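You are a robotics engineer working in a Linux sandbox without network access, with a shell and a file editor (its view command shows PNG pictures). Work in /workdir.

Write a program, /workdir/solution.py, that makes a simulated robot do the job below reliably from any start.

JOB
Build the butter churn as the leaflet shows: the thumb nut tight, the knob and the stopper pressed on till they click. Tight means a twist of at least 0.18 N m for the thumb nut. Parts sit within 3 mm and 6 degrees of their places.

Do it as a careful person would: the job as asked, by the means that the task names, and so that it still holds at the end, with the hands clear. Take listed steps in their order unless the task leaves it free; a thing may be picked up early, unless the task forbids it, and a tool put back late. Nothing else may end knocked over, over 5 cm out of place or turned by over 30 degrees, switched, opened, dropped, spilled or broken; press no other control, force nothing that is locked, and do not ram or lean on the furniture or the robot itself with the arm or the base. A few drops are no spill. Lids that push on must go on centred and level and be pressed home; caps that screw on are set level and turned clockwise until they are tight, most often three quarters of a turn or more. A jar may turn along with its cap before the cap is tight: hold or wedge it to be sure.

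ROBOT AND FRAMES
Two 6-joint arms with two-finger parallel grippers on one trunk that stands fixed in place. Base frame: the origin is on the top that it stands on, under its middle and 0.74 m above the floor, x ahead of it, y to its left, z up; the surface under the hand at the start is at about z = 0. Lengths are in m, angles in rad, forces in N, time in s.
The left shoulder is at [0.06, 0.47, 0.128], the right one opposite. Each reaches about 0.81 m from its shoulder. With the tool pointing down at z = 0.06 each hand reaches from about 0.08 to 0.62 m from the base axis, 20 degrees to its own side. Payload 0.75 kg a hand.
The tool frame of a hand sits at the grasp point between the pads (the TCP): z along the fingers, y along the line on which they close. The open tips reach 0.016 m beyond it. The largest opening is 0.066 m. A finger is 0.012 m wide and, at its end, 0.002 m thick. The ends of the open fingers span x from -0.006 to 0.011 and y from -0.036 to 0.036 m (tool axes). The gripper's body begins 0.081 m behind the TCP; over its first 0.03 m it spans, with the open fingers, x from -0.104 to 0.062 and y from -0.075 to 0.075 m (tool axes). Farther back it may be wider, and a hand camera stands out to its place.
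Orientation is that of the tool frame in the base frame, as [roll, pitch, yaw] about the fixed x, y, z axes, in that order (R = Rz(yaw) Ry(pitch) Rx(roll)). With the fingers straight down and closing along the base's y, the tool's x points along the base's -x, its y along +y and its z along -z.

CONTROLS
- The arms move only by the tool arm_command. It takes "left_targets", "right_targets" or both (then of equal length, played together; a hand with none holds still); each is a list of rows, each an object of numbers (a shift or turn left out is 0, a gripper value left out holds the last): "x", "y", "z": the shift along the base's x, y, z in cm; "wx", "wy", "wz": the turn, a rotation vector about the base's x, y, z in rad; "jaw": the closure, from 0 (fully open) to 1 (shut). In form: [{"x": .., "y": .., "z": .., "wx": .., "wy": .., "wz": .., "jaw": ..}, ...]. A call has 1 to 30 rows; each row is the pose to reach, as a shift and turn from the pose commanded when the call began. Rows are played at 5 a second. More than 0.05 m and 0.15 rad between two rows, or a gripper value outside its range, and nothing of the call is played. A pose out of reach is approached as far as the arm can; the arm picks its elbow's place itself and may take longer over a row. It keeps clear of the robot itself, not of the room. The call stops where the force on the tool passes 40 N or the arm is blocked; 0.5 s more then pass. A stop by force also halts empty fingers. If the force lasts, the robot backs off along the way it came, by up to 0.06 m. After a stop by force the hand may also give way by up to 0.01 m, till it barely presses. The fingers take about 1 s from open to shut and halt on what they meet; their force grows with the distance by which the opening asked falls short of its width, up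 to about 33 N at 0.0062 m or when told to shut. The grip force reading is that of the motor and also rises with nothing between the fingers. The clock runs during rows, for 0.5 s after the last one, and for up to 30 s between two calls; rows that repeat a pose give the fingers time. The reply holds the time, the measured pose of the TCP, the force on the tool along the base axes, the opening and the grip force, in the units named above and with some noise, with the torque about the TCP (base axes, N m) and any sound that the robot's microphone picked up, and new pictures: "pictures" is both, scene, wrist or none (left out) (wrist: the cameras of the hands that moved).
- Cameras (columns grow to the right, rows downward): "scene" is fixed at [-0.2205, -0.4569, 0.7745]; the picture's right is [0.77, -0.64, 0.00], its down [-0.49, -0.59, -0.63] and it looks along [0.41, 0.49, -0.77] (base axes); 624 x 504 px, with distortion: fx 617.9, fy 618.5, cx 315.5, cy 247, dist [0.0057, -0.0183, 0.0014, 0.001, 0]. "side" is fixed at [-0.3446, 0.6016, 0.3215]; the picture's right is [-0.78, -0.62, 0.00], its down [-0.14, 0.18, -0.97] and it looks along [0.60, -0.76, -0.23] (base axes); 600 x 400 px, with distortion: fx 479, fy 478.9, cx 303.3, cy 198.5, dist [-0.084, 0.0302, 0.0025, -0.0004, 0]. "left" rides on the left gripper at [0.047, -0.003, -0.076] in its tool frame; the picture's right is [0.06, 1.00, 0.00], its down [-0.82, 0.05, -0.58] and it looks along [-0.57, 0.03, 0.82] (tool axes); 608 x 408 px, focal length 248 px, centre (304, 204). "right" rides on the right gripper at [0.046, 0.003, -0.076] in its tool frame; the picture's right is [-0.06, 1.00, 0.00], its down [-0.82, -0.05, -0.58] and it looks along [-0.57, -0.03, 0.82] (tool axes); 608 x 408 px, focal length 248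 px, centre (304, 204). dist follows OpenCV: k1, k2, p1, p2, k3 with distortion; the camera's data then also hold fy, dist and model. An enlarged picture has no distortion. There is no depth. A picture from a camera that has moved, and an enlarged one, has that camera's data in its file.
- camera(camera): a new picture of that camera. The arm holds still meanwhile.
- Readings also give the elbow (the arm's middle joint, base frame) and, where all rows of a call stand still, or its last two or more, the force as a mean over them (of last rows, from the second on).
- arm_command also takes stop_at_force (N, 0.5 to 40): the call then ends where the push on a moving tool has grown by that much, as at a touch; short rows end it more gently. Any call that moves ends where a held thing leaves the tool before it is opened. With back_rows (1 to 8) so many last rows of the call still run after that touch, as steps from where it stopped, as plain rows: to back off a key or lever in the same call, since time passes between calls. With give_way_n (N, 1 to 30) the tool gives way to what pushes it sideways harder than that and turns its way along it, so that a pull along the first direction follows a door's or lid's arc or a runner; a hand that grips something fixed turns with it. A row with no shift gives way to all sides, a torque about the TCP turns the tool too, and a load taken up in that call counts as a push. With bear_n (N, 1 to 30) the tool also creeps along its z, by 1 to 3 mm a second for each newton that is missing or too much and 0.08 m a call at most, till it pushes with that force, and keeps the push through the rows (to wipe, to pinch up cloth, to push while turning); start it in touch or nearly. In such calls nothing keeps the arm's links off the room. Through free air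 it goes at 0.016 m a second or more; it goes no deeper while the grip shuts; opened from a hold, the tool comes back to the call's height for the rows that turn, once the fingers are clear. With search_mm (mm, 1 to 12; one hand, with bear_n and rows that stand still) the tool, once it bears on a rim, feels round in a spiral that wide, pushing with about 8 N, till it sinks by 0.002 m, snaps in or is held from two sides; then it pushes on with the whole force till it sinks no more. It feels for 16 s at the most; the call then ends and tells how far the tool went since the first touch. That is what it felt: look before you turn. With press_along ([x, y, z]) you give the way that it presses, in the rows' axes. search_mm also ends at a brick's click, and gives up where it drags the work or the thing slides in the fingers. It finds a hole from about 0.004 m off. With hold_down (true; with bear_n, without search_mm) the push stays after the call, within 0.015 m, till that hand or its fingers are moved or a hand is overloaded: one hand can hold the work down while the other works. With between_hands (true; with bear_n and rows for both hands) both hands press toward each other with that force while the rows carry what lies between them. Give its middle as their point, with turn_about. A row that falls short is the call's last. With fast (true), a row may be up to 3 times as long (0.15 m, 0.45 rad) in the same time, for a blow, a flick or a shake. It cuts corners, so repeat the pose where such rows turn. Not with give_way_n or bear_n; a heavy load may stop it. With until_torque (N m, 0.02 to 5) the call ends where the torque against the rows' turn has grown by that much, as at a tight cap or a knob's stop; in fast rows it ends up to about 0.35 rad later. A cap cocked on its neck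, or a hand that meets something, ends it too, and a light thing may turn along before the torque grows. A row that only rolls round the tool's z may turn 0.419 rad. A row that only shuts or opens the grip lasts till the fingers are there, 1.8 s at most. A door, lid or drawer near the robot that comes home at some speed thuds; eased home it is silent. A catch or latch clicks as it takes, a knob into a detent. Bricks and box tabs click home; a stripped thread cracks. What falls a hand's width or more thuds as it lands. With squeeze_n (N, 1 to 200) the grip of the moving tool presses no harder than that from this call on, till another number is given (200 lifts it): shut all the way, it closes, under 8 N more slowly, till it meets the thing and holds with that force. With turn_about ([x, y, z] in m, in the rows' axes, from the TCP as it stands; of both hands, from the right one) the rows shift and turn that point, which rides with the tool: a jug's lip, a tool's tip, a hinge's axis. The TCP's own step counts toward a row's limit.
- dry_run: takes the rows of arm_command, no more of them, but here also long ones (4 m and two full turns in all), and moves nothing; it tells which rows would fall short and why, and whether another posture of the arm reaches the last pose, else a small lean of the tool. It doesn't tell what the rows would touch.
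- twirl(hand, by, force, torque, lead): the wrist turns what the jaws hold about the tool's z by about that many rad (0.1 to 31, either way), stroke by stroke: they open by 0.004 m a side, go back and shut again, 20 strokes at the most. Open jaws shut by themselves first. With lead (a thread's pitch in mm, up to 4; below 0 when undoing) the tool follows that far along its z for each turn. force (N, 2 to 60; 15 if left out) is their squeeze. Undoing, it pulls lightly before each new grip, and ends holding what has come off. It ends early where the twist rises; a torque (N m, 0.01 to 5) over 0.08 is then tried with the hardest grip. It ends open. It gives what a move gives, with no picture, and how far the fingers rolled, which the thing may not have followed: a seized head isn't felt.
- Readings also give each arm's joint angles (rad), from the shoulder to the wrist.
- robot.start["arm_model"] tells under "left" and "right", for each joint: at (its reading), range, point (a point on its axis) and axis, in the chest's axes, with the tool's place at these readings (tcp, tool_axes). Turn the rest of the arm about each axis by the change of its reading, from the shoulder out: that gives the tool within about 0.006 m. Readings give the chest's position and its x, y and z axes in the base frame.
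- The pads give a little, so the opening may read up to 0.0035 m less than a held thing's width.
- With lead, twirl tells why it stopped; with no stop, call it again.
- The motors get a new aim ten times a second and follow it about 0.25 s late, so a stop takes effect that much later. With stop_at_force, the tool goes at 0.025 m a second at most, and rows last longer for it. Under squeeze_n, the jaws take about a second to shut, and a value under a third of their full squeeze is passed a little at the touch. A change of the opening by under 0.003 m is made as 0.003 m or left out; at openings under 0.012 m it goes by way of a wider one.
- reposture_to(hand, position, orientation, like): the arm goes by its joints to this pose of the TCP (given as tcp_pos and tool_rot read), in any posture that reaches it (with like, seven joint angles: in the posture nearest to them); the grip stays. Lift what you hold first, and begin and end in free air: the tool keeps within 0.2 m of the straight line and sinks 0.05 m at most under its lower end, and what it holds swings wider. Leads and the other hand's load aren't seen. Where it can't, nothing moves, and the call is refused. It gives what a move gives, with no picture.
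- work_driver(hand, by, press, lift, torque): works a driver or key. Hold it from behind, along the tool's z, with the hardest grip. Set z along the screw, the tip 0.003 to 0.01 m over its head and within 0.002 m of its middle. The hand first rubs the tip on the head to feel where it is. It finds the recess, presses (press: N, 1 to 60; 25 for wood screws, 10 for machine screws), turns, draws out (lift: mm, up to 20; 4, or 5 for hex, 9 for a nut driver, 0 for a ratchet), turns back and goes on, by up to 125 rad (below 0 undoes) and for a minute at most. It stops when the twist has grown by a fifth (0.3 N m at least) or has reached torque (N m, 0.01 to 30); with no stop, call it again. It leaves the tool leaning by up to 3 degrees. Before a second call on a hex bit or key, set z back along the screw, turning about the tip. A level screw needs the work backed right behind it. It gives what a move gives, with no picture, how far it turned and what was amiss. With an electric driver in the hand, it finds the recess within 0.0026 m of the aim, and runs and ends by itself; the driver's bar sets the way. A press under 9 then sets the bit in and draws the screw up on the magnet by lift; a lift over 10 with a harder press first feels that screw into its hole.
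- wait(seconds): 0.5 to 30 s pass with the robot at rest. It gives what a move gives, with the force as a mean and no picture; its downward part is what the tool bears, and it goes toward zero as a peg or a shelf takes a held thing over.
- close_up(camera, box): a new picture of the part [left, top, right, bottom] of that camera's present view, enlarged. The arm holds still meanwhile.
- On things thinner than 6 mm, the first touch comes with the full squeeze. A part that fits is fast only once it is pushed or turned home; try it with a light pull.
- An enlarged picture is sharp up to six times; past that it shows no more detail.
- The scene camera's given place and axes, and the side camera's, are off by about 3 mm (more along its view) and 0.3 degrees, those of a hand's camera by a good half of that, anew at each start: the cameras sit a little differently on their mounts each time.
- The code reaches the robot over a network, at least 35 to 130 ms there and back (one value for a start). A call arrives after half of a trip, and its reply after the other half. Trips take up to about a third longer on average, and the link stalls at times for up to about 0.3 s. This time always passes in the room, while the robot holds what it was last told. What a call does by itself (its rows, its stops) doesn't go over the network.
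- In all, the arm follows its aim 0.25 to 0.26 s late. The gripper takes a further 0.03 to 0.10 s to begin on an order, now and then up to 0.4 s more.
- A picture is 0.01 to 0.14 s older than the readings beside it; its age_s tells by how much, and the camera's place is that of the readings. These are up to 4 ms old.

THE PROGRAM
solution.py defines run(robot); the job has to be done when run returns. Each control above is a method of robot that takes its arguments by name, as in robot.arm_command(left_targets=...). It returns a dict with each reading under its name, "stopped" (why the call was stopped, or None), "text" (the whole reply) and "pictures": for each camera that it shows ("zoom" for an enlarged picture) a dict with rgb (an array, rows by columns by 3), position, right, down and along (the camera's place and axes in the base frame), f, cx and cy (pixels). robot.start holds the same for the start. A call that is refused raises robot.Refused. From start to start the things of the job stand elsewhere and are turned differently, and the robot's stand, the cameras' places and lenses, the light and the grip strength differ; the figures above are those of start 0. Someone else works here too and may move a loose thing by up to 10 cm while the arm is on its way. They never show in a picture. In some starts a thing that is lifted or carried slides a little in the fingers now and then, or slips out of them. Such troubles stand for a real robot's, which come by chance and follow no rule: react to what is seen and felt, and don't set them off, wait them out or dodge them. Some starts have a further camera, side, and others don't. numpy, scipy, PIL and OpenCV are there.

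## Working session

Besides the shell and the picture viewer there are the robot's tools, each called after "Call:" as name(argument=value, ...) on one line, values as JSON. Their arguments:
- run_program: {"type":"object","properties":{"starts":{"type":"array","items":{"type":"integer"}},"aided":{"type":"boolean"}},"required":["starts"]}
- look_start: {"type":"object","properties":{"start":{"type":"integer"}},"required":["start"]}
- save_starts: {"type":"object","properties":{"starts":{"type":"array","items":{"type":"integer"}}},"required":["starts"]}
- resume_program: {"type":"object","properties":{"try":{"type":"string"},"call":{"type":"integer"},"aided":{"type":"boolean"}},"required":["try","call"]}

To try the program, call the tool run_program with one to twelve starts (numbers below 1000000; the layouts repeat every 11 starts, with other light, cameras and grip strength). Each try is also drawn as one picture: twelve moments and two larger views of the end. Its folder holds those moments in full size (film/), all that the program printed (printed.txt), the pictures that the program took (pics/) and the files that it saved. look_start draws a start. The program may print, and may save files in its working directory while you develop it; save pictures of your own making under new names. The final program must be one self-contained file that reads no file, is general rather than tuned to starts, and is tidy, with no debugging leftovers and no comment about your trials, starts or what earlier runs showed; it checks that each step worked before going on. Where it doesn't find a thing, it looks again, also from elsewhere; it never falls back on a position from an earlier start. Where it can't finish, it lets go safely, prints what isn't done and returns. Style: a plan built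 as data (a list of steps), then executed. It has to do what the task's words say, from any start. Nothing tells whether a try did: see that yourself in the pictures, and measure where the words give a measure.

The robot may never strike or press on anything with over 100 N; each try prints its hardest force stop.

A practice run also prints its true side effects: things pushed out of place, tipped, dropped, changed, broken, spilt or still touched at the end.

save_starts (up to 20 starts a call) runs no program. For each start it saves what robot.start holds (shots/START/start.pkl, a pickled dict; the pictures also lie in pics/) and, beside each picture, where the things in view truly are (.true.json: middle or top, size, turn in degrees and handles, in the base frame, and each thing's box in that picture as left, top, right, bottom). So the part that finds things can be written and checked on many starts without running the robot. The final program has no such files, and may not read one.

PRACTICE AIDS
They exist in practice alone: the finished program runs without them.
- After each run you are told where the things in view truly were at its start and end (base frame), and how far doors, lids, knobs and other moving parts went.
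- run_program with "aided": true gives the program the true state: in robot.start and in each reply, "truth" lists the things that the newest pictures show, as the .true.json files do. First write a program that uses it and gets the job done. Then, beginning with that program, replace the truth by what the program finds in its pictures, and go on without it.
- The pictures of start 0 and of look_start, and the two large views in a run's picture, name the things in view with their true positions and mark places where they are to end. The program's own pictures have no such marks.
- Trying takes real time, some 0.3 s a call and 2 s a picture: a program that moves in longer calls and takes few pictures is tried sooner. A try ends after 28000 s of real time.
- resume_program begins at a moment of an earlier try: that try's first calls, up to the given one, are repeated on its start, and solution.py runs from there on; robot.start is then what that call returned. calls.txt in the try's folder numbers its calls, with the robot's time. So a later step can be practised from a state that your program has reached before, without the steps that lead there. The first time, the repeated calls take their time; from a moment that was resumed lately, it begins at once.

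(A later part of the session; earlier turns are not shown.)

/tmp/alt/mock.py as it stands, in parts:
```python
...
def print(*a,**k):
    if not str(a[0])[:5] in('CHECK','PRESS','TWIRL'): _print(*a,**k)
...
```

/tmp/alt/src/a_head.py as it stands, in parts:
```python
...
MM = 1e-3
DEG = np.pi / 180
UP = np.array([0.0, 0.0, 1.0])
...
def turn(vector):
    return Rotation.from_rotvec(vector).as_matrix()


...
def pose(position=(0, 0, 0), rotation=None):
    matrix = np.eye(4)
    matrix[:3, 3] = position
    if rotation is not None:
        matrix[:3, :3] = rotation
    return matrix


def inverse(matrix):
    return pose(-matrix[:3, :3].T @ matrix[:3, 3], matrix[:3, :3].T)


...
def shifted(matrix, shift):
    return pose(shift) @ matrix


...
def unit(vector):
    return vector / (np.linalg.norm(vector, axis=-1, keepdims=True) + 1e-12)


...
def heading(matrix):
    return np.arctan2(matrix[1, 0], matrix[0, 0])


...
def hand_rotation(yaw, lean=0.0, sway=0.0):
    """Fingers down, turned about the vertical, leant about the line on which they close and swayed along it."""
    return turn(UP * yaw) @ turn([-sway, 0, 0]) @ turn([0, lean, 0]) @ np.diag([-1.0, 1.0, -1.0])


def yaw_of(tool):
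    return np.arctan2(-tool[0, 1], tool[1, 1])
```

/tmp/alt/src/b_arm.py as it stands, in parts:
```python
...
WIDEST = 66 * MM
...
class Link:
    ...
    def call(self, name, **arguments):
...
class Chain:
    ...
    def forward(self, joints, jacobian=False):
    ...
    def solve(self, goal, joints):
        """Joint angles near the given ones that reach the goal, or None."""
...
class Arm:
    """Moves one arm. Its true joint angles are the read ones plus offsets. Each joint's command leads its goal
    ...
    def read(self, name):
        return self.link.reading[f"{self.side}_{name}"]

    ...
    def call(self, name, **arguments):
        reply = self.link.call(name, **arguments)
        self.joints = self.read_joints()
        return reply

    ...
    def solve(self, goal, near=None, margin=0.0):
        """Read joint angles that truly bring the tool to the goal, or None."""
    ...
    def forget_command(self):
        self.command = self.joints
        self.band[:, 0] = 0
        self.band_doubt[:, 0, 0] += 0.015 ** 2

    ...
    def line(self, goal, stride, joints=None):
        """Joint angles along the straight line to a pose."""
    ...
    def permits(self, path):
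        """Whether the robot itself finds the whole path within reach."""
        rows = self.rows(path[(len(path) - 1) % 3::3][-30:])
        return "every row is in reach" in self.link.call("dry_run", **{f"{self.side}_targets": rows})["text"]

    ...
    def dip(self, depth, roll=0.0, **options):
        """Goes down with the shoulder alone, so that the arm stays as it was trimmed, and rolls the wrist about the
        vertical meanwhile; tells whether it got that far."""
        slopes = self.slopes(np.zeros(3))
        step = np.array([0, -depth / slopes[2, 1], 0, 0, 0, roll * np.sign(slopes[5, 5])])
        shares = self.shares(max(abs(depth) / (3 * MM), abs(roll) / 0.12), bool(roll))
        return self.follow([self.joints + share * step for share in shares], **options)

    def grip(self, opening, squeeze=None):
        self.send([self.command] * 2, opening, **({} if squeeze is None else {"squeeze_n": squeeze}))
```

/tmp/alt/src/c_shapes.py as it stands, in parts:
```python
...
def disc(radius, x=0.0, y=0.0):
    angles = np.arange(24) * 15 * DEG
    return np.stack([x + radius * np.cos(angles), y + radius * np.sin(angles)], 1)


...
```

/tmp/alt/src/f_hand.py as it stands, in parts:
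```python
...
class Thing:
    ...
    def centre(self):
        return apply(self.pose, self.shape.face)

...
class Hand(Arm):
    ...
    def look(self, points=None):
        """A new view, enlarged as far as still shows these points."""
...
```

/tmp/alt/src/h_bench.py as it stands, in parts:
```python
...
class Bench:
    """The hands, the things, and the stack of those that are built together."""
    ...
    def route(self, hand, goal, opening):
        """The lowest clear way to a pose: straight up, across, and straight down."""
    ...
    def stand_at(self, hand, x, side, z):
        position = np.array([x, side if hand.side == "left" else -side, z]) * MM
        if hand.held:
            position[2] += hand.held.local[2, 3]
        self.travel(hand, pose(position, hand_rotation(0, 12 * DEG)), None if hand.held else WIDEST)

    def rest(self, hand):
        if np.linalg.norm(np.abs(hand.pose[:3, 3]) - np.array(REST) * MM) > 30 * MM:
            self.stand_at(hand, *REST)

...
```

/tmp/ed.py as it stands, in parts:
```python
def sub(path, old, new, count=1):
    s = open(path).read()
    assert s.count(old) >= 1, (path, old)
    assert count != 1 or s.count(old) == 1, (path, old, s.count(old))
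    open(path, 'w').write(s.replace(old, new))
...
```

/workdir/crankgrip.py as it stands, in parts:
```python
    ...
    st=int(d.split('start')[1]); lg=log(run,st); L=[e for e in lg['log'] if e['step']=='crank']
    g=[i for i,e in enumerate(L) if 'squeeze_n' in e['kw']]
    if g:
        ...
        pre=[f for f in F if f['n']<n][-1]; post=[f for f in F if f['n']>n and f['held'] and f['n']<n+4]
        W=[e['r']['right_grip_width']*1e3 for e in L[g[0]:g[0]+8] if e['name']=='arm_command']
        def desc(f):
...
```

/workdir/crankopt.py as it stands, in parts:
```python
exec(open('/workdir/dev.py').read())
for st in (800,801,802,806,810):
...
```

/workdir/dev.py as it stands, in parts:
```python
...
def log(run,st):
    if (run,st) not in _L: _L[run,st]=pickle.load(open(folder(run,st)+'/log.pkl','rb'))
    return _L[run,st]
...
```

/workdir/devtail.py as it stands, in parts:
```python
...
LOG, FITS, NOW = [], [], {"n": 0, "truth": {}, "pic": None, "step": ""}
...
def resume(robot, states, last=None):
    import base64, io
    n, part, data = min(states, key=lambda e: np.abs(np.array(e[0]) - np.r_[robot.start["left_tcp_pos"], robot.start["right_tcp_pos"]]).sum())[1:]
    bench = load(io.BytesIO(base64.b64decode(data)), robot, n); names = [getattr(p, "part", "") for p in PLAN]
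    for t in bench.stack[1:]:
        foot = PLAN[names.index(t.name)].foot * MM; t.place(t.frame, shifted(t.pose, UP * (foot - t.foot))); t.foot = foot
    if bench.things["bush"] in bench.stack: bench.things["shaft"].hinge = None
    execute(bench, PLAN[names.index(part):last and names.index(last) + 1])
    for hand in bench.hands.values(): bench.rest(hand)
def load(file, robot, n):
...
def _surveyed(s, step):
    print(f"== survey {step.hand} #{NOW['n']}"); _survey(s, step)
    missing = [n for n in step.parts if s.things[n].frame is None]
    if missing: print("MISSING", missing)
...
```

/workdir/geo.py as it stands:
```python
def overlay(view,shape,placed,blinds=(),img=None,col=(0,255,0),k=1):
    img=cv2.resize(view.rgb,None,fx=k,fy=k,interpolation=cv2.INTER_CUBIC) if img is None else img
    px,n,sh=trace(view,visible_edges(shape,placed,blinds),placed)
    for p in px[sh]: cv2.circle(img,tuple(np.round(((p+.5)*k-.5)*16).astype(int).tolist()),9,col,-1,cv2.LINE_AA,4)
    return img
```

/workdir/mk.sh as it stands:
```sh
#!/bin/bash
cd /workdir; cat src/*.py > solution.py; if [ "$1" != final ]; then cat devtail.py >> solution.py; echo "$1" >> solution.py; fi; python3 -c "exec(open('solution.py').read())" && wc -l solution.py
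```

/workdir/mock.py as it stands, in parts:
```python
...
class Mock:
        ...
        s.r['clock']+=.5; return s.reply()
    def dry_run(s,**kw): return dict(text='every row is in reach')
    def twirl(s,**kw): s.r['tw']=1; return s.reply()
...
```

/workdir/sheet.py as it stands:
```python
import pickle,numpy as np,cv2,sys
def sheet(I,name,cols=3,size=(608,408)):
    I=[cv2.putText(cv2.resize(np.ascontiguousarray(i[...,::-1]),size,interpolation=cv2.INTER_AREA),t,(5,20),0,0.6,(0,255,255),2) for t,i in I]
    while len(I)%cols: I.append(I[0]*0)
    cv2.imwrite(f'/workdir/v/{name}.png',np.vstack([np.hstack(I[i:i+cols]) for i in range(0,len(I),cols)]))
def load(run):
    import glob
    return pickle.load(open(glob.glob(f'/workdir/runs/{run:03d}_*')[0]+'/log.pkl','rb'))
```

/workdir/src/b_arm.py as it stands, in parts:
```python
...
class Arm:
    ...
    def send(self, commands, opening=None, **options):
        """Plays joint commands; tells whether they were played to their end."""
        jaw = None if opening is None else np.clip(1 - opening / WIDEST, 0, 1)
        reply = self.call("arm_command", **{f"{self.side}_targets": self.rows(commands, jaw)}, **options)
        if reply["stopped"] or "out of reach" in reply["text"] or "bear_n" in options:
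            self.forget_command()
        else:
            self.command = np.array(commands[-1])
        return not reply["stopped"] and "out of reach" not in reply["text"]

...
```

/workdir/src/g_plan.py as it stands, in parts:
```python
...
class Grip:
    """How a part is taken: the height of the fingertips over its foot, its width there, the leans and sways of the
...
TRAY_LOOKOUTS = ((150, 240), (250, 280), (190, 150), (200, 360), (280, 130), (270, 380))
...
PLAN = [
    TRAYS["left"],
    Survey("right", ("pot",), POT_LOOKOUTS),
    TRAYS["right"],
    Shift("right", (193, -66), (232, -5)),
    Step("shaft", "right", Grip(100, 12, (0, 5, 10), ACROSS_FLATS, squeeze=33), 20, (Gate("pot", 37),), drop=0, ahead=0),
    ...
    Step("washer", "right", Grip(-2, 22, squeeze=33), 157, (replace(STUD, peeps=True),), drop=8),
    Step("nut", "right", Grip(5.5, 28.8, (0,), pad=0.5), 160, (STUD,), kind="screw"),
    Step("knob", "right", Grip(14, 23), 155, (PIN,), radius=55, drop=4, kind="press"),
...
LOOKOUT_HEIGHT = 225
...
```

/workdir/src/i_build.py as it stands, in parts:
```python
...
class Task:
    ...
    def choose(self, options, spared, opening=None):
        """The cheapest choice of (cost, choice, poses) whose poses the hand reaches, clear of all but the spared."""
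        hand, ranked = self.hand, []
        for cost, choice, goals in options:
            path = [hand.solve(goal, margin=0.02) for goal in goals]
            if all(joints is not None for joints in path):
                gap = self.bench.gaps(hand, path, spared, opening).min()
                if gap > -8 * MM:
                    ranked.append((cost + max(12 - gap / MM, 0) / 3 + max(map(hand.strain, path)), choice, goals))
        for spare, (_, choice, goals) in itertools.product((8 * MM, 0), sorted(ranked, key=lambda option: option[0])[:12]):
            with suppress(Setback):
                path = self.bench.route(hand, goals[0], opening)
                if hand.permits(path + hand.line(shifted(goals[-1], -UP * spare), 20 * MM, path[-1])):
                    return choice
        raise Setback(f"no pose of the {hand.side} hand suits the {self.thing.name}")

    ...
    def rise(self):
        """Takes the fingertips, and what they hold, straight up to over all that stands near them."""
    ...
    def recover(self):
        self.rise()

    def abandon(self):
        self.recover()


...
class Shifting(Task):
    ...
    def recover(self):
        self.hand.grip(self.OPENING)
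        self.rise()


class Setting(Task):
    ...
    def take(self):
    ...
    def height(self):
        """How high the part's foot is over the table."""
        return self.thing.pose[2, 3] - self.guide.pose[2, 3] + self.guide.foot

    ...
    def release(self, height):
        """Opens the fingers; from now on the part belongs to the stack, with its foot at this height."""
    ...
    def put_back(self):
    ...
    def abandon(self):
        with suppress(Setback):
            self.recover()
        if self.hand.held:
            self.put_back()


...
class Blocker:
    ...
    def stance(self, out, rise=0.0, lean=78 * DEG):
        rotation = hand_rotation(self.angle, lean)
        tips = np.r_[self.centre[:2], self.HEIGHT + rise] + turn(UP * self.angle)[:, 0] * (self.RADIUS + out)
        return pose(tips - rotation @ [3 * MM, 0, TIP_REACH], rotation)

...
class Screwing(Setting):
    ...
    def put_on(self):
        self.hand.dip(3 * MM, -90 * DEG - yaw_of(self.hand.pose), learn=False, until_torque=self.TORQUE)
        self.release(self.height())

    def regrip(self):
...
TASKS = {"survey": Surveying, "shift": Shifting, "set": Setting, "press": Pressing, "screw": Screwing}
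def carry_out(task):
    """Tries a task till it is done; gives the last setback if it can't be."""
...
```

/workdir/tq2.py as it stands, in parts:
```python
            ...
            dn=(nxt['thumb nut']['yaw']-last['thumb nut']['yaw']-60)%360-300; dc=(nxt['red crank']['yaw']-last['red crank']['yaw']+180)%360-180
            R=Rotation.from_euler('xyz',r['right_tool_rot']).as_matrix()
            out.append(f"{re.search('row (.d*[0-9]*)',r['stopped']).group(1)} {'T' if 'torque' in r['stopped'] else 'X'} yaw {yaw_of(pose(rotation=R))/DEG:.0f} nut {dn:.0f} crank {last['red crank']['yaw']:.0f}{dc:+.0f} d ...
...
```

```bash
cd /workdir; cat > /tmp/q.py <<'E'
exec(open('/workdir/dev.py').read())
for st in range(900,912):
    L=[e for e in log(27,st)['log'] if e['step']=='crank']
    g=[i for i,e in enumerate(L) if 'squeeze_n' in e['kw']][0]
    for e in L[:g]:
        if e['name']=='arm_command' and 'out of reach' in e['r']['text']: print('   ',e['n'],e['r']['right_joint angles'],e['r']['right_tcp_pos'],[l for l in e['r']['text'].split('\n') if 'reach' in l])
        if e['name']=='dry_run' and 'every row' not in e['r']['text']: print('    dry',e['n'],e['r']['text'][:200].replace('\n',' '))
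    r=L[g]['r']; T=pose(r['right_tcp_pos'],Rotation.from_euler('xyz',r['right_tool_rot']).as_matrix())
    print(st,r['right_joint angles'],r['right_tcp_pos'],round(yaw_of(T)/DEG),[e['r']['right_grip_width'] for e in L[g:g+8] if e['name']=='arm_command'])
E
python3 /tmp/q.py
```

```text
900 [1.185, -0.243, 0.0, 2.684, 0.625, 0.578, 1.707] [0.0836, -0.2428, 0.0194] -59 [0.0238, 0.0238, 0.0238]
901 [1.161, -0.246, 0.0, 2.684, 0.698, 0.518, 1.627] [0.0942, -0.2311, 0.0231] -60 [0.0238, 0.0238, 0.0238]
    dry 379 right hand would fall short: row 7 (row 7: the arm would meet the robot's body; short by 0.005 m and 0.0 rad; no clear posture reaches the last pose from here; it does with the tool turned by [-0.087,
902 [1.262, -0.232, 0.0, 2.653, 0.464, 0.545, 2.063] [0.0858, -0.2364, 0.0193] -67 [0.0241, 0.0241, 0.0238]
903 [1.183, -0.246, 0.0, 2.691, 0.658, 0.578, 1.606] [0.0808, -0.2428, 0.0193] -55 [0.0239, 0.0239, 0.0239]
904 [1.161, -0.229, 0.0, 2.679, 0.719, 0.496, 1.724] [0.0975, -0.2267, 0.0216] -67 [0.0236, 0.0236, 0.0236]
    424 [1.244, -0.29, 0.0, 2.693, 0.586, 0.501, 1.977] [0.084, -0.2331, 0.0271] ["right hand out of reach, approached as far as the arm can: row 4 (row 4: the arm would meet the robot's body; short by 0.005 m and 0.0 rad)"]
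    dry 430 right hand would fall short: row 3 (row 3: the arm would meet the robot's body; short by 0.014 m and 0.0 rad; no clear posture reaches the last pose from here; it does with the tool turned by [-0.087,
    dry 432 right hand would fall short: row 3 (row 3: the arm would meet the robot's body; short by 0.009 m and 0.0 rad; no clear posture reaches the last pose from here; it does with the tool turned by [-0.07, 
905 [1.265, -0.208, 0.0, 2.613, 0.468, 0.583, 2.114] [0.0842, -0.2287, 0.0222] -69 [0.0242, 0.0239, 0.0239]
906 [1.234, -0.239, 0.0, 2.632, 0.56, 0.602, 2.059] [0.0803, -0.2303, 0.028] -72 [0.0241, 0.0241, 0.0241]
907 [1.1, -0.274, 0.0, 2.653, 0.37, 0.761, 1.995] [0.102, -0.2778, 0.0226] -66 [0.0241, 0.0241, 0.0]
908 [1.241, -0.272, 0.0, 2.67, 0.548, 0.574, 2.058] [0.0792, -0.239, 0.0258] -71 [0.024, 0.024, 0.024]
    402 [1.23, -0.311, 0.0, 2.704, 0.529, 0.538, 1.943] [0.0851, -0.2445, 0.026] ["right hand out of reach, approached as far as the arm can: row 4 (row 4: the arm would meet the robot's body; short by 0.008 m and 0.0 rad)"]
    dry 408 right hand would fall short: row 3 (row 3: the arm would meet the robot's body; short by 0.017 m and 0.0 rad; no clear posture reaches the last pose from here; it does with the tool turned by [-0.105,
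909 [1.271, -0.208, 0.0, 2.627, 0.41, 0.597, 2.075] [0.0844, -0.2405, 0.0166] -64 [0.0241, 0.0241, 0.0238]
910 [1.239, -0.23, 0.0, 2.683, 0.588, 0.494, 1.777] [0.0859, -0.2341, 0.0167] -60 [0.0237, 0.0237, 0.0237]
911 [1.189, -0.234, 0.0, 2.683, 0.611, 0.564, 1.721] [0.0857, -0.2421, 0.0174] -59 [0.0238, 0.0238, 0.0238]
```

```bash
cd /workdir; sed -n 80,140p devtail.py; cat /tmp/ed.py; sed -n 1,19p src/a_head.py
```

```text
def resume(robot, states, last=None):
    import base64, io
    n, part, data = min(states, key=lambda e: np.abs(np.array(e[0]) - np.r_[robot.start["left_tcp_pos"], robot.start["right_tcp_pos"]]).sum())[1:]
    bench = load(io.BytesIO(base64.b64decode(data)), robot, n); names = [getattr(p, "part", "") for p in PLAN]
    for t in bench.stack[1:]:
        foot = PLAN[names.index(t.name)].foot * MM; t.place(t.frame, shifted(t.pose, UP * (foot - t.foot))); t.foot = foot
    if bench.things["bush"] in bench.stack: bench.things["shaft"].hinge = None
    execute(bench, PLAN[names.index(part):last and names.index(last) + 1])
    for hand in bench.hands.values(): bench.rest(hand)
def load(file, robot, n):
    link = Link(robot); NOW["n"] = n
    class U(pickle.Unpickler):
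        def persistent_load(s, k):
            kind, _, name = k.partition(":")
            if kind in ("step", "grip"):
                p = next(p for p in PLAN if isinstance(p, Step) and p.part == name); return p if kind == "step" else p.grip
            return link if k == "link" else globals()[name] if kind == "class" else SHAPES[k]
    return U(file).load()
def _performed(s):
    NOW["step"] = s.thing.name
    print(f"== {s.thing.name} #{NOW['n']} t {s.bench.link.reading['clock']} offsets {np.round(s.hand.offsets / DEG, 1)}")
    s.hand.call("wait", seconds=0.5); save(s.thing.name, s.bench)
    try: _perform(s)
    except Setback as e: print(f"SETBACK {s.thing.name} #{NOW['n']}: {e}"); s.bench.link.call("camera", camera="scene"); raise
    print(f"   stance {np.round(np.array(s.stance or 0) / DEG)} place yaw {yaw_of(s.hand.pose) / DEG:.0f}")
Setting.perform = _performed
_seat, _stroke, _send, _survey, _slide, _choose = Setting.look_at_seat, Screwing.stroke, Arm.send, Bench.survey, Shifting.slide, Shifting.perform
def _seated(s):
    r = _seat(s); print("CHECK", s.thing.name, np.round((s.thing.pose - s.seat(s.thing.foot))[:3, 3] / MM, 1)); return r
def _stroked(s, *angle):
    r = _stroke(s, *angle); h = s.hand
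    print("TWIRL", round(s.twist, 2), "yaw", round(yaw_of(h.pose) / DEG), "h", round(s.height() / MM, 1), "z", round(h.pose[2, 3] / MM, 1), "L", s.bench.other(h).read("tcp_pos"),
          [(k, NOW["truth"][k][0]["centre"], NOW["truth"][k][0]["yaw"]) for k in ("nut", "crank") if k in NOW["truth"]]); return r
def _sent(s, commands, opening=None, **o):
    r = _send(s, commands, opening, **o)
    if "bear_n" in o: print("PRESS", o["bear_n"], s.read("tcp_pos"), s.read("contact_force"))
    return r
def _surveyed(s, step):
    print(f"== survey {step.hand} #{NOW['n']}"); _survey(s, step)
    missing = [n for n in step.parts if s.things[n].frame is None]
    if missing: print("MISSING", missing)
def _slid(s):
    print("SLIDE", s.hand.side, np.round(s.thing.centre / MM), np.round(s.way(10 * MM) / MM)); _slide(s)
def _shifted(s):
    try: _choose(s)
    except Setback as e: print(f"SETBACK shift #{NOW['n']}: {e}"); raise
Setting.look_at_seat, Screwing.stroke, Arm.send, Bench.survey, Shifting.slide, Shifting.perform = _seated, _stroked, _sent, _surveyed, _slid, _shifted
RESUME = None
def run(robot):
    np.set_printoptions(suppress=True)
    try: RESUME(robot) if RESUME else _run(robot)
    except Exception: print(traceback.format_exc())
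    finally: print(f"end #{NOW['n']} t {LOG[-1]['r'].get('clock')}"); pickle.dump(dict(log=LOG, fits=FITS), open("log.pkl", "wb"))
def sub(path, old, new, count=1):
    s = open(path).read()
    assert s.count(old) >= 1, (path, old)
    assert count != 1 or s.count(old) == 1, (path, old, s.count(old))
    open(path, 'w').write(s.replace(old, new))
H, B, P, A, F, V, D = ['/workdir/src/' + n + '.py' for n in ('h_bench', 'i_build', 'g_plan', 'b_arm', 'f_hand', 'e_vision', 'd_parts')]
import itertools
from contextlib import suppress
from dataclasses import dataclass, replace

import numpy as np
import cv2
from scipy.spatial.transform import Rotation

MM = 1e-3
DEG = np.pi / 180
UP = np.array([0.0, 0.0, 1.0])


# ---------------------------------------------------------------- rigid motions

def turn(vector):
    return Rotation.from_rotvec(vector).as_matrix()
```

View /workdir/runs/027_start909/film.png

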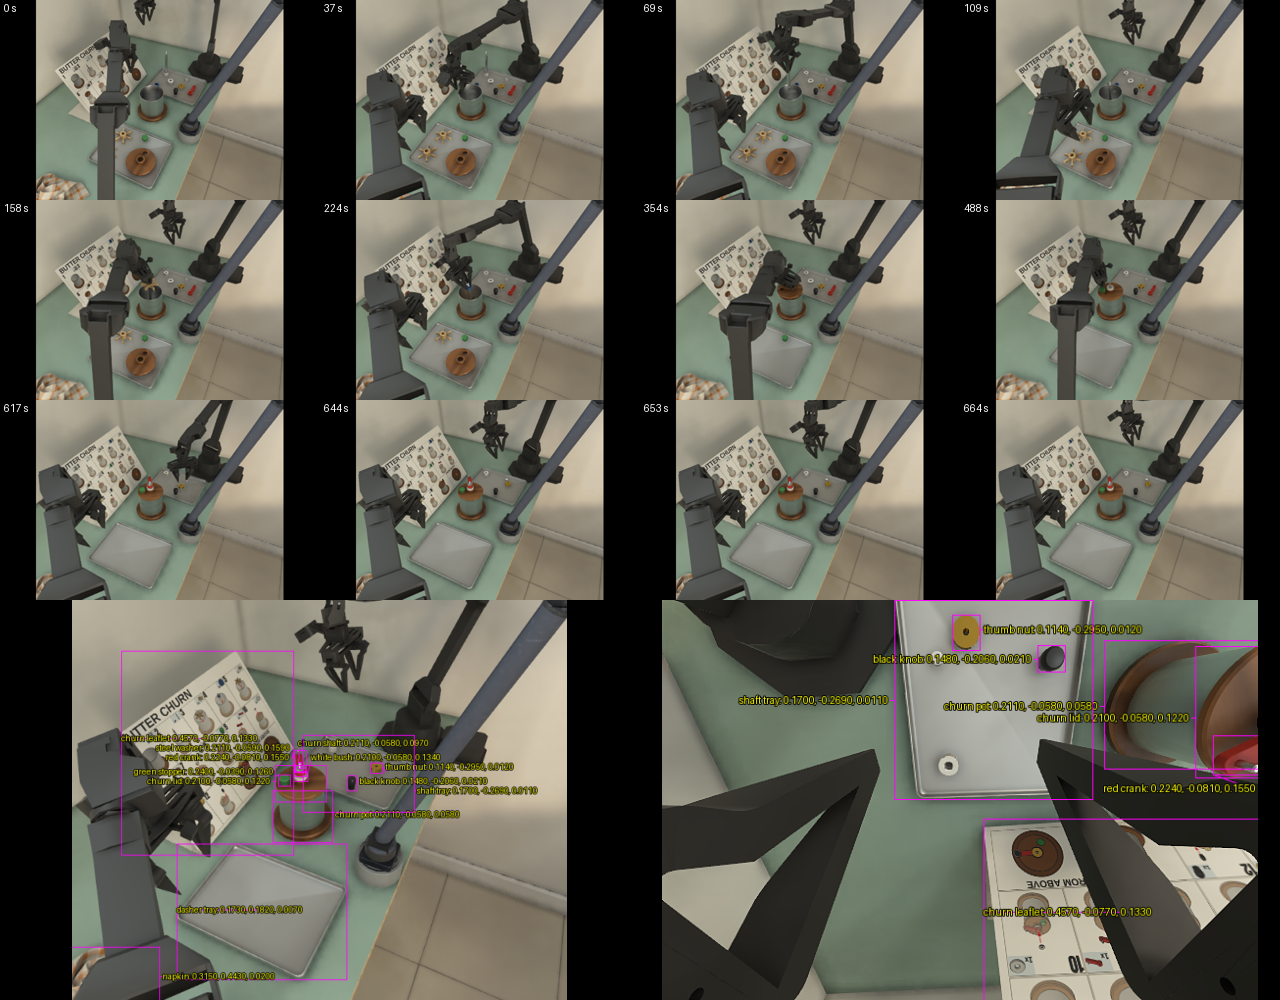

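```bash
cd /workdir; cat > /tmp/e.py <<'E'
exec(open('/tmp/ed.py').read())
sub(B,'''                if hand.permits(path + hand.line(shifted(goals[-1], -UP * spare), 20 * MM, path[-1])):
''','''                inward = unit((hand.chain.points[0] - goals[-1][:3, 3]) * [1, 1, 0]) - UP
                if hand.permits(path + hand.line(shifted(goals[-1], inward * spare), 20 * MM, path[-1])):
''')
sub(B,'''        self.hand.dip(3 * MM, -90 * DEG - yaw_of(self.hand.pose), learn=False, until_torque=self.TORQUE)
        self.release(self.height())
''','''        """An upright hand starts the thread at once; a leaning one lets go, to take the nut anew."""
        leaning = any(self.stance[1:])
        self.hand.dip(3 * MM, 0 if leaning else -90 * DEG - yaw_of(self.hand.pose), learn=False, until_torque=self.TORQUE)
        self.release(self.height())
        if leaning:
            self.rise()
''')
sub(P,'Grip(5.5, 28.8, (0,), pad=0.5)','Grip(5.5, 28.8, (0, 9, 18, 24), pad=0.5)')
E
python3 /tmp/e.py; cat > /tmp/reach.py <<'E'
exec(open('/workdir/dev.py').read())
S=pickle.load(open('/workdir/shots/0/start.pkl','rb'))
class R: start=S
class Lk: robot=R; reading=S
arm=Arm(Lk,'right')
print('min |lean| that reaches, elbow<2.69')
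xs=np.arange(40,341,20)
print('     ',' '.join(f'{x:3d}' for x in xs))
for y in range(-400,121,30):
    row=[]
    for x in xs:
        best='  .'
        for lean in (0,6,12,18,24,32,40):
            ok=False
            for yaw in range(-120,121,20):
                Rm=hand_rotation(yaw*DEG,lean*DEG)
                js=[arm.solve(pose(np.array([x,y,10+l])*MM-Rm@[.0025,0,.016],Rm),margin=.02) for l in (0,40)]
                if all(j is not None and j[2]<2.69 for j in js): ok=True; break
            if ok: best=f'{lean:3d}'; break
        row.append(best)
    print(f'{y:5d}',' '.join(row))
E
timeout 550 python3 /tmp/reach.py
```

```text
min |lean| that reaches, elbow<2.69
       40  60  80 100 120 140 160 180 200 220 240 260 280 300 320 340
 -400   .  40  32  32  24  18  18  12   6   0   0   0   0   0   0   0
 -370  32  32  24  18  18  12  12   6   0   0   0   0   0   0   0   0
 -340  32  18  12  12   6   6   0   0   0   0   0   0   0   0   0   0
 -310  24  18  12   6   0   0   0   0   0   0   0   0   0   0   0   0
 -280  24  18  12   6   0   0   0   0   0   0   0   0   0   0   0   0
 -250  24  18  12   6   0   0   0   0   0   0   0   0   0   0   0   0
 -220  24  18  18  12   6   0   0   0   0   0   0   0   0   0   0   0
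 -190  32  24  18  12   6   0   0   0   0   0   0   0   0   0   0   0
 -160  32  24  18  12  12   6   0   0   0   0   0   0   0   0   0   0
 -130  32  32  24  18  12   6   0   0   0   0   0   0   0   0   0   0
 -100  40  32  24  18  12   6   6   0   0   0   0   0   0   0   0   0
  -70  40  32  24  24  18  12   6   0   0   0   0   0   0   0   0   0
  -40  40  40  32  24  18  12   6   0   0   0   0   0   0   0   0   0
  -10   .  40  32  24  18  18  12   6   0   0   0   0   0   0   0   0
   20   .  40  32  32  24  18  12   6   0   0   0   0   0   0   0   0
   50   .   .  40  32  24  18  12  12   6   0   0   0   0   0   0   0
   80   .   .  40  32  32  24  18  12   6   0   0   0   0   6   6  12
  110   .   .  40  40  32  24  18  12  12   6   6   6  12  12  12  18
```

```bash
cd /workdir; cat > exp_drop.py <<'E'
import random
def truth_of(bench, name, near):
    for cam in ("scene", "right", "left"):
        bench.link.call("camera", camera=cam)
        T = NOW["truth"].get(name.split()[-1], [])
        if name.endswith("dasher"):
            other = bench.things["lower dasher" if name[0] == "u" else "upper dasher"]
            T = [t for t in T if np.linalg.norm(np.array(t["centre"][:2]) - OTHER[other.name][:2]) > 0.012]
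        if T: return T[0]
OTHER = {}
def experiment(robot):
    bench = Bench(robot); rng = random.Random(int(np.abs(robot.start["pictures"]["scene"]["position"]).sum() * 1e7))
    for step in PLAN[:3]: carry_out(TASKS[step.kind](bench, step))
    for n in ("lower dasher", "upper dasher"): OTHER[n] = bench.things[n].centre
    steps = [s for s in PLAN if isinstance(s, Step)]; steps = steps[1:] + steps[:1]
    for step in steps:
        task = TASKS[step.kind](bench, step); hand, thing = task.hand, task.thing; NOW["step"] = thing.name
        print(f"== {thing.name} #{NOW['n']}")
        try:
            bench.rest(bench.other(hand)); task.take(); home = task.home
            spot = np.r_[bench.things["pot"].centre[:2] + [0.02, 0], 0.14 if thing.name == "shaft" else 0.196]
            local = thing.local; goal = pose(spot, turn(UP * (heading(thing.pose) - yaw_of(hand.pose)))) @ inverse(local)
            path = bench.route(hand, goal, None)
            ks = [k for k, q in enumerate(path[:28]) if np.linalg.norm(hand.chain.forward(q)[:2, 3] - spot[:2] + [0.02, 0]) > 0.075]
            k = rng.choice(ks); cmds = np.array(path[:k + 3]) + hand.band[:, 0]
            rows = hand.rows(cmds)
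            for r in rows[k:]: r["jaw"] = float(1 - (step.grip.width + 12) * MM / WIDEST)
            hand.call("arm_command", **{f"{hand.side}_targets": rows}); hand.forget_command()
            at = hand.chain.forward(path[k])[:3, 3]
            hand.call("wait", seconds=2); hand.grip(0); task.recover()
            bench.stand_at(hand, *TRAY_LOOKOUTS[0], LOOKOUT_HEIGHT)
            t = truth_of(bench, thing.name, at)
            print("DROP", thing.name, "from", np.round(at * 1e3), "to", t and (t["centre"], t["tilt"], t["yaw"]))
            if t and thing.name in OTHER: OTHER[thing.name] = np.array(t["centre"])
            if t and (t["tilt"] < 15 or (t["tilt"] > 165 and thing.name in ("washer", "spacer"))):
                for attempt in range(3):
                    try:
                        if not hand.held: task.take()
                        print("RETAKEN", thing.name, np.round(np.array(task.stance) / DEG), "try", attempt)
                        if thing.name == "washer": home = shifted(home, [0.03, 0, -0.010])
                        task.home = home
                        if thing.name != "shaft": task.put_back()
                        if thing.name in OTHER: OTHER[thing.name] = home[:3, 3]
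                        break
                    except Setback as e:
                        print("SETBACK", thing.name, NOW["n"], e)
                        with suppress(Setback): task.recover()
            elif t:
                hand.look(np.c_[disc(0.07, *t["centre"][:2]), np.full(24, 0.015)])
                bench.holders["x" + thing.name] = (np.r_[t["centre"][:2], 0.03], 0.05 if thing.name in ("lid", "shaft") else 0.02)
            if thing.frame is None or not hand.held: DONE.add(thing.name)
        except Setback as e:
            print("SETBACK first", thing.name, NOW["n"], e)
            with suppress(Setback): task.abandon()
            DONE.add(thing.name)
DONE = set()
def _survey2(s, step):
    _surveyed(s, replace(step, parts=tuple(p for p in step.parts if p not in DONE and (s.things[p].frame is None or p.endswith("dasher"))), lookouts=step.lookouts))
Bench.survey = _survey2
RESUME = experiment
E
./mk.sh "$(cat exp_drop.py)"; python3 - <<'E'
exec(open('/workdir/dev.py').read())
L=log(26,801)['log']
print([t for e in L for t in e['r'].get('truth',[]) if 'crank' in t['name']][-1])
print([t for e in L for t in e['r'].get('truth',[]) if 'knob' in t['name']][-1])
E
```

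```text
2099 solution.py
{'name': 'red crank', 'centre': [0.222, -0.064, 0.144], 'size': [0.076, 0.022, 0.024], 'yaw': -32.0, 'tilt': 179, 'foot_top_z': [0.131, 0.157]}
{'name': 'black knob', 'centre': [0.153, -0.212, 0.015], 'size': [0.023, 0.023, 0.034], 'yaw': -150.0, 'tilt': 88, 'foot_top_z': [0.0, 0.029]}
```

Call:
run_program(starts=[1000,1001,1002,1003,1004,1005,1006,1007,1008,1009,1010,1011], aided=true)

```text
start 1000: the program ran to its end; ended at 508 s after 435 calls; force stops 1, the hardest at 40 N; side effects: none; picture: runs/028_start1000/film.png
truly, at the start (base frame, m): churn pot middle [0.185, -0.053, 0.058], turned -92.0 degrees; churn shaft middle [0.273, -0.304, 0.081], turned -89.0 degrees; wooden dasher middle [0.248, 0.23, 0.016], turned -91.0 degrees; blue spacer middle [0.271, -0.194, 0.011], turned -89.0 degrees; wooden dasher middle [0.234, 0.134, 0.016], turned -91.0 degrees; churn lid middle [0.11, 0.21, 0.018], turned -91.0 degrees; white bush middle [0.217, -0.25, 0.014], turned -89.0 degrees; red crank middle [0.089, -0.248, 0.016], turned -89.0 degrees; steel washer middle [0.151, -0.313, 0.016], turned -89.0 degrees; green stopper middle [0.143, 0.112, 0.016], turned -91.0 degrees; thumb nut middle [0.151, -0.246, 0.012], turned -89.0 degrees; black knob middle [0.155, -0.189, 0.021], turned -89.0 degrees; napkin middle [0.315, 0.443, 0.02], its own corners [[0.324, 0.457, 0.001], [0.218, 0.387, 0.003], [0.215, 0.483, 0.008], [0.319, 0.418, 0.054]], 19% lying open; shaft tray middle [0.182, -0.25, 0.011], turned -89.0 degrees; churn leaflet middle [0.453, -0.044, 0.133], turned -94.0 degrees; dasher tray middle [0.165, 0.184, 0.007], turned -91.0 degrees
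truly, at the end (base frame, m): churn pot middle [0.186, -0.034, 0.058], turned -90.0 degrees; churn shaft middle [0.303, -0.163, 0.019], turned 13.0 degrees; wooden dasher middle [0.248, 0.231, 0.016], turned -90.0 degrees; blue spacer middle [0.225, -0.181, 0.011], turned -51.0 degrees; wooden dasher middle [0.233, 0.136, 0.016], turned -90.0 degrees; churn lid middle [0.106, 0.204, 0.018], turned -86.0 degrees; white bush middle [0.22, -0.255, 0.014], turned -102.0 degrees; red crank middle [0.091, -0.252, 0.016], turned -89.0 degrees; steel washer middle [0.181, -0.316, 0.006], turned -90.0 degrees; green stopper middle [0.143, 0.112, 0.016], turned -91.0 degrees; thumb nut middle [0.154, -0.25, 0.012], turned -90.0 degrees; black knob middle [0.158, -0.194, 0.021], turned -107.0 degrees; shaft tray middle [0.184, -0.254, 0.011], turned -89.0 degrees; dasher tray middle [0.165, 0.184, 0.007], turned -91.0 degrees; napkin middle [0.315, 0.443, 0.02], its own corners [[0.324, 0.457, 0.001], [0.218, 0.387, 0.003], [0.215, 0.483, 0.008], [0.319, 0.418, 0.054]], 19% lying open; churn leaflet middle [0.453, -0.044, 0.133], turned -94.0 degrees
SETBACK first lower dasher 43 the left hand has no clear way to [ 0.215 -0.056  0.225]
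DROP spacer from [ 273. -201.   68.] to ([0.269, -0.195, 0.011], 0, -82.0)
RETAKEN spacer [40.  6.  0.] try 0
SETBACK first upper dasher 107 the left hand has no clear way to [ 0.216 -0.053  0.225]
SETBACK first lid 127 the left hand has no clear way to [ 0.217 -0.053  0.228]
DROP bush from [ 231. -185.  119.] to ([0.229, -0.215, 0.014], 0, -98.0)
RETAKEN bush [100.  24.   0.] try 0
SETBACK bush 186 the right arm fell short: stopped in row 7 (right hand): the force on the tool passed its limit at 40 N (the readings are from after the stop); the commanded pose is now the measured one
RETAKEN bush [100.  24.   0.] try 1
SETBACK first stopper 207 the left hand has no clear way to [ 0.216 -0.054  0.225]
DROP crank from [  86. -226.   68.] to ([0.084, -0.241, 0.016], 0, -85.0)
RETAKEN crank [20. 24.  0.] try 0
DROP washer from [ 159. -315.  105.] to ([0.15, -0.311, 0.016], 0, -87.0)
RETAKEN washer [40. 18.  0.] try 0
DROP nut from [ 154. -250.   71.] to ([0.154, -0.247, 0.012], 0, -85.0)
RETAKEN nut [40.  0.  0.] try 0
DROP knob from [ 168. -196.   80.] to ([0.158, -0.193, 0.021], 0, -102.0)
RETAKEN knob [-60.  18.   0.] try 0
DROP shaft from [ 287. -210.  216.] to ([0.303, -0.163, 0.019], 85, 13.0)
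end #435 t None

start 1001: the program ran to its end; ended at 123 s after 117 calls; force stops 0; side effects: none; picture: runs/028_start1001/film.png
truly, at the start (base frame, m): churn pot middle [0.19, -0.031, 0.058], turned -92.0 degrees; churn shaft middle [0.261, -0.317, 0.081], turned -91.0 degrees; wooden dasher middle [0.243, 0.229, 0.016], turned -92.0 degrees; blue spacer middle [0.263, -0.207, 0.011], turned -91.0 degrees; wooden dasher middle [0.227, 0.133, 0.016], turned -92.0 degrees; churn lid middle [0.105, 0.211, 0.018], turned -92.0 degrees; white bush middle [0.207, -0.261, 0.014], turned -91.0 degrees; red crank middle [0.08, -0.255, 0.016], turned -91.0 degrees; steel washer middle [0.139, -0.322, 0.016], turned -91.0 degrees; green stopper middle [0.136, 0.113, 0.016], turned -92.0 degrees; thumb nut middle [0.142, -0.255, 0.012], turned -91.0 degrees; black knob middle [0.148, -0.198, 0.021], turned -91.0 degrees; churn leaflet middle [0.449, -0.028, 0.133], turned -96.0 degrees; dasher tray middle [0.159, 0.184, 0.007], turned -92.0 degrees; shaft tray middle [0.172, -0.261, 0.011], turned -91.0 degrees
truly, at the end (base frame, m): churn pot middle [0.197, -0.032, 0.058], turned -92.0 degrees; churn shaft middle [0.261, -0.317, 0.081], turned -91.0 degrees; wooden dasher middle [0.242, 0.23, 0.016], turned -92.0 degrees; blue spacer middle [0.263, -0.102, 0.007], turned -51.0 degrees; wooden dasher middle [0.227, 0.133, 0.016], turned -92.0 degrees; churn lid middle [0.105, 0.211, 0.018], turned -92.0 degrees; white bush middle [0.207, -0.261, 0.014], turned -91.0 degrees; red crank middle [0.08, -0.255, 0.016], turned -91.0 degrees; steel washer middle [0.139, -0.322, 0.016], turned -91.0 degrees; green stopper middle [0.136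, 0.113, 0.016], turned -92.0 degrees; thumb nut middle [0.142, -0.255, 0.012], turned -91.0 degrees; black knob middle [0.148, -0.198, 0.021], turned -91.0 degrees; dasher tray middle [0.159, 0.184, 0.007], turned -92.0 degrees; churn leaflet middle [0.449, -0.028, 0.133], turned -96.0 degrees; napkin middle [0.315, 0.443, 0.02], its own corners [[0.324, 0.457, 0.001], [0.218, 0.387, 0.003], [0.215, 0.483, 0.008], [0.319, 0.418, 0.054]], 19% lying open; shaft tray middle [0.172, -0.261, 0.011], turned -91.0 degrees
SETBACK first lower dasher 51 the left hand has no clear way to [ 0.212 -0.03   0.226]
SLIDE right [185. -30. 116.] [11.  0.  0.]
DROP spacer from [263. -92. 148.] to ([0.263, -0.102, 0.007], 0, -51.0)
MISSING ['spacer']
Traceback (most recent call last):
  File "solution.py", line 2037, in run
    try: RESUME(robot) if RESUME else _run(robot)
         ~~~~~~^^^^^^^
  File "solution.py", line 2077, in experiment
    if not hand.held: task.take()
                      ~~~~~~~~~^^
  File "solution.py", line 1440, in take
    self.hover_over_part(over + 25 * MM)
    ~~~~~~~~~~~~~~~~~~~~^^^^^^^^^^^^^^^^
  File "solution.py", line 1418, in hover_over_part
    if thing.frame is None and not bench.search(hand, [thing], POT_LOOKOUTS):
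                                   ~~~~~~~~~~~~^^^^^^^^^^^^^^^^^^^^^^^^^^^^^
  File "solution.py", line 1234, in search
    things = [thing for thing in things if not self.pick_out(hand, views, thing)]
                                               ~~~~~~~~~~~~~^^^^^^^^^^^^^^^^^^^^
  File "solution.py", line 1198, in pick_out
    for placed in self.likely_places(views, thing)[:3]:
                  ~~~~~~~~~~~~~~~~~~^^^^^^^^^^^^^^
  File "solution.py", line 1185, in likely_places
    for fit in locate(view, thing.shape, guess, span, 6 * MM, 2 * DEG, np.pi, self.blinds(view, thing), int(span / 0.025)):
                                                                              ~~~~~~~~~~~^^^^^^^^^^^^^
  File "solution.py", line 1120, in blinds
    anchor = apply(camera, thing.centre) if others and thing in self.stack and not alone else None
                           ^^^^^^^^^^^^
  File "solution.py", line 813, in centre
    return apply(self.pose, self.shape.face)
                 ^^^^^^^^^
  File "solution.py", line 808, in pose
    placed = self.frame.pose @ self.local
             ^^^^^^^^^^^^^^^
AttributeError: 'NoneType' object has no attribute 'pose'

end #117 t None

start 1002: the program ran to its end; ended at 555 s after 442 calls; force stops 3, the hardest at 41 N; side effects: none; picture: runs/028_start1002/film.png
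truly, at the start (base frame, m): churn pot middle [0.19, -0.036, 0.058], turned -80.0 degrees; churn shaft middle [0.26, -0.311, 0.081], turned -88.0 degrees; wooden dasher middle [0.249, 0.24, 0.016], turned -86.0 degrees; blue spacer middle [0.257, -0.201, 0.011], turned -88.0 degrees; wooden dasher middle [0.243, 0.143, 0.016], turned -86.0 degrees; churn lid middle [0.114, 0.208, 0.018], turned -86.0 degrees; white bush middle [0.204, -0.258, 0.014], turned -88.0 degrees; red crank middle [0.077, -0.257, 0.016], turned -88.0 degrees; steel washer middle [0.139, -0.322, 0.016], turned -88.0 degrees; green stopper middle [0.155, 0.113, 0.016], turned -86.0 degrees; thumb nut middle [0.139, -0.255, 0.012], turned -88.0 degrees; black knob middle [0.142, -0.198, 0.021], turned -88.0 degrees; napkin middle [0.315, 0.443, 0.02], its own corners [[0.324, 0.457, 0.001], [0.218, 0.387, 0.003], [0.215, 0.483, 0.008], [0.319, 0.418, 0.054]], 19% lying open; shaft tray middle [0.169, -0.259, 0.011], turned -88.0 degrees; dasher tray middle [0.17, 0.186, 0.007], turned -86.0 degrees; letter tray middle [0.598, 0.417, -0.168], turned -90.0 degrees
truly, at the end (base frame, m): churn pot middle [0.202, -0.036, 0.058], turned -80.0 degrees; churn shaft middle [0.26, -0.304, 0.081], turned -90.0 degrees; wooden dasher middle [0.251, 0.234, 0.016], turned -84.0 degrees; blue spacer middle [0.257, -0.195, 0.011], turned -84.0 degrees; wooden dasher middle [0.244, 0.143, 0.016], turned -86.0 degrees; churn lid middle [0.114, 0.209, 0.018], turned -86.0 degrees; white bush middle [0.205, -0.251, 0.014], turned -96.0 degrees; red crank middle [0.08, -0.255, 0.016], turned -88.0 degrees; steel washer middle [0.167, -0.319, 0.006], turned -85.0 degrees; green stopper middle [0.155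, 0.115, 0.016], turned -85.0 degrees; thumb nut middle [0.14, -0.245, 0.012], turned -90.0 degrees; black knob middle [0.17, -0.133, 0.017], turned -87.0 degrees; shaft tray middle [0.17, -0.25, 0.011], turned -89.0 degrees; dasher tray middle [0.17, 0.186, 0.007], turned -86.0 degrees; churn leaflet middle [0.474, -0.049, 0.133], turned -86.0 degrees; napkin middle [0.315, 0.443, 0.02], its own corners [[0.324, 0.457, 0.001], [0.218, 0.387, 0.003], [0.215, 0.483, 0.008], [0.319, 0.418, 0.054]], 19% lying open
SETBACK first lower dasher 52 the left hand has no clear way to [ 0.209 -0.035  0.225]
SLIDE right [183. -35. 116.] [13.  0.  0.]
DROP spacer from [ 262. -213.   66.] to ([0.259, -0.202, 0.011], 0, -78.0)
RETAKEN spacer [60. 18.  0.] try 0
SETBACK first upper dasher 145 the left hand has no clear way to [ 0.223 -0.032  0.226]
SETBACK first lid 168 the left hand has no clear way to [ 0.224 -0.032  0.229]
DROP bush from [ 228. -210.  106.] to ([0.21, -0.245, 0.014], 0, -91.0)
RETAKEN bush [0. 0. 0.] try 0
SETBACK first stopper 239 the left hand has no clear way to [ 0.223 -0.032  0.224]
DROP crank from [ 117. -160.  120.] to ([0.105, -0.203, 0.016], 0, -73.0)
RETAKEN crank [25. 18.  0.] try 0
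DROP washer from [ 162. -293.   83.] to ([0.145, -0.301, 0.006], 0, -84.0)
RETAKEN washer [80. 18.  0.] try 0
DROP nut from [ 150. -249.   67.] to ([0.14, -0.245, 0.012], 0, -86.0)
RETAKEN nut [60.  0.  0.] try 0
Traceback (most recent call last):
  File "solution.py", line 2037, in run
    try: RESUME(robot) if RESUME else _run(robot)
         ~~~~~~^^^^^^^
  File "solution.py", line 2069, in experiment
    hand.call("wait", seconds=2); hand.grip(0); task.recover()
                                                ~~~~~~~~~~~~^^
  File "solution.py", line 1689, in recover
    self.release(self.step.foot * MM)
    ~~~~~~~~~~~~^^^^^^^^^^^^^^^^^^^^^
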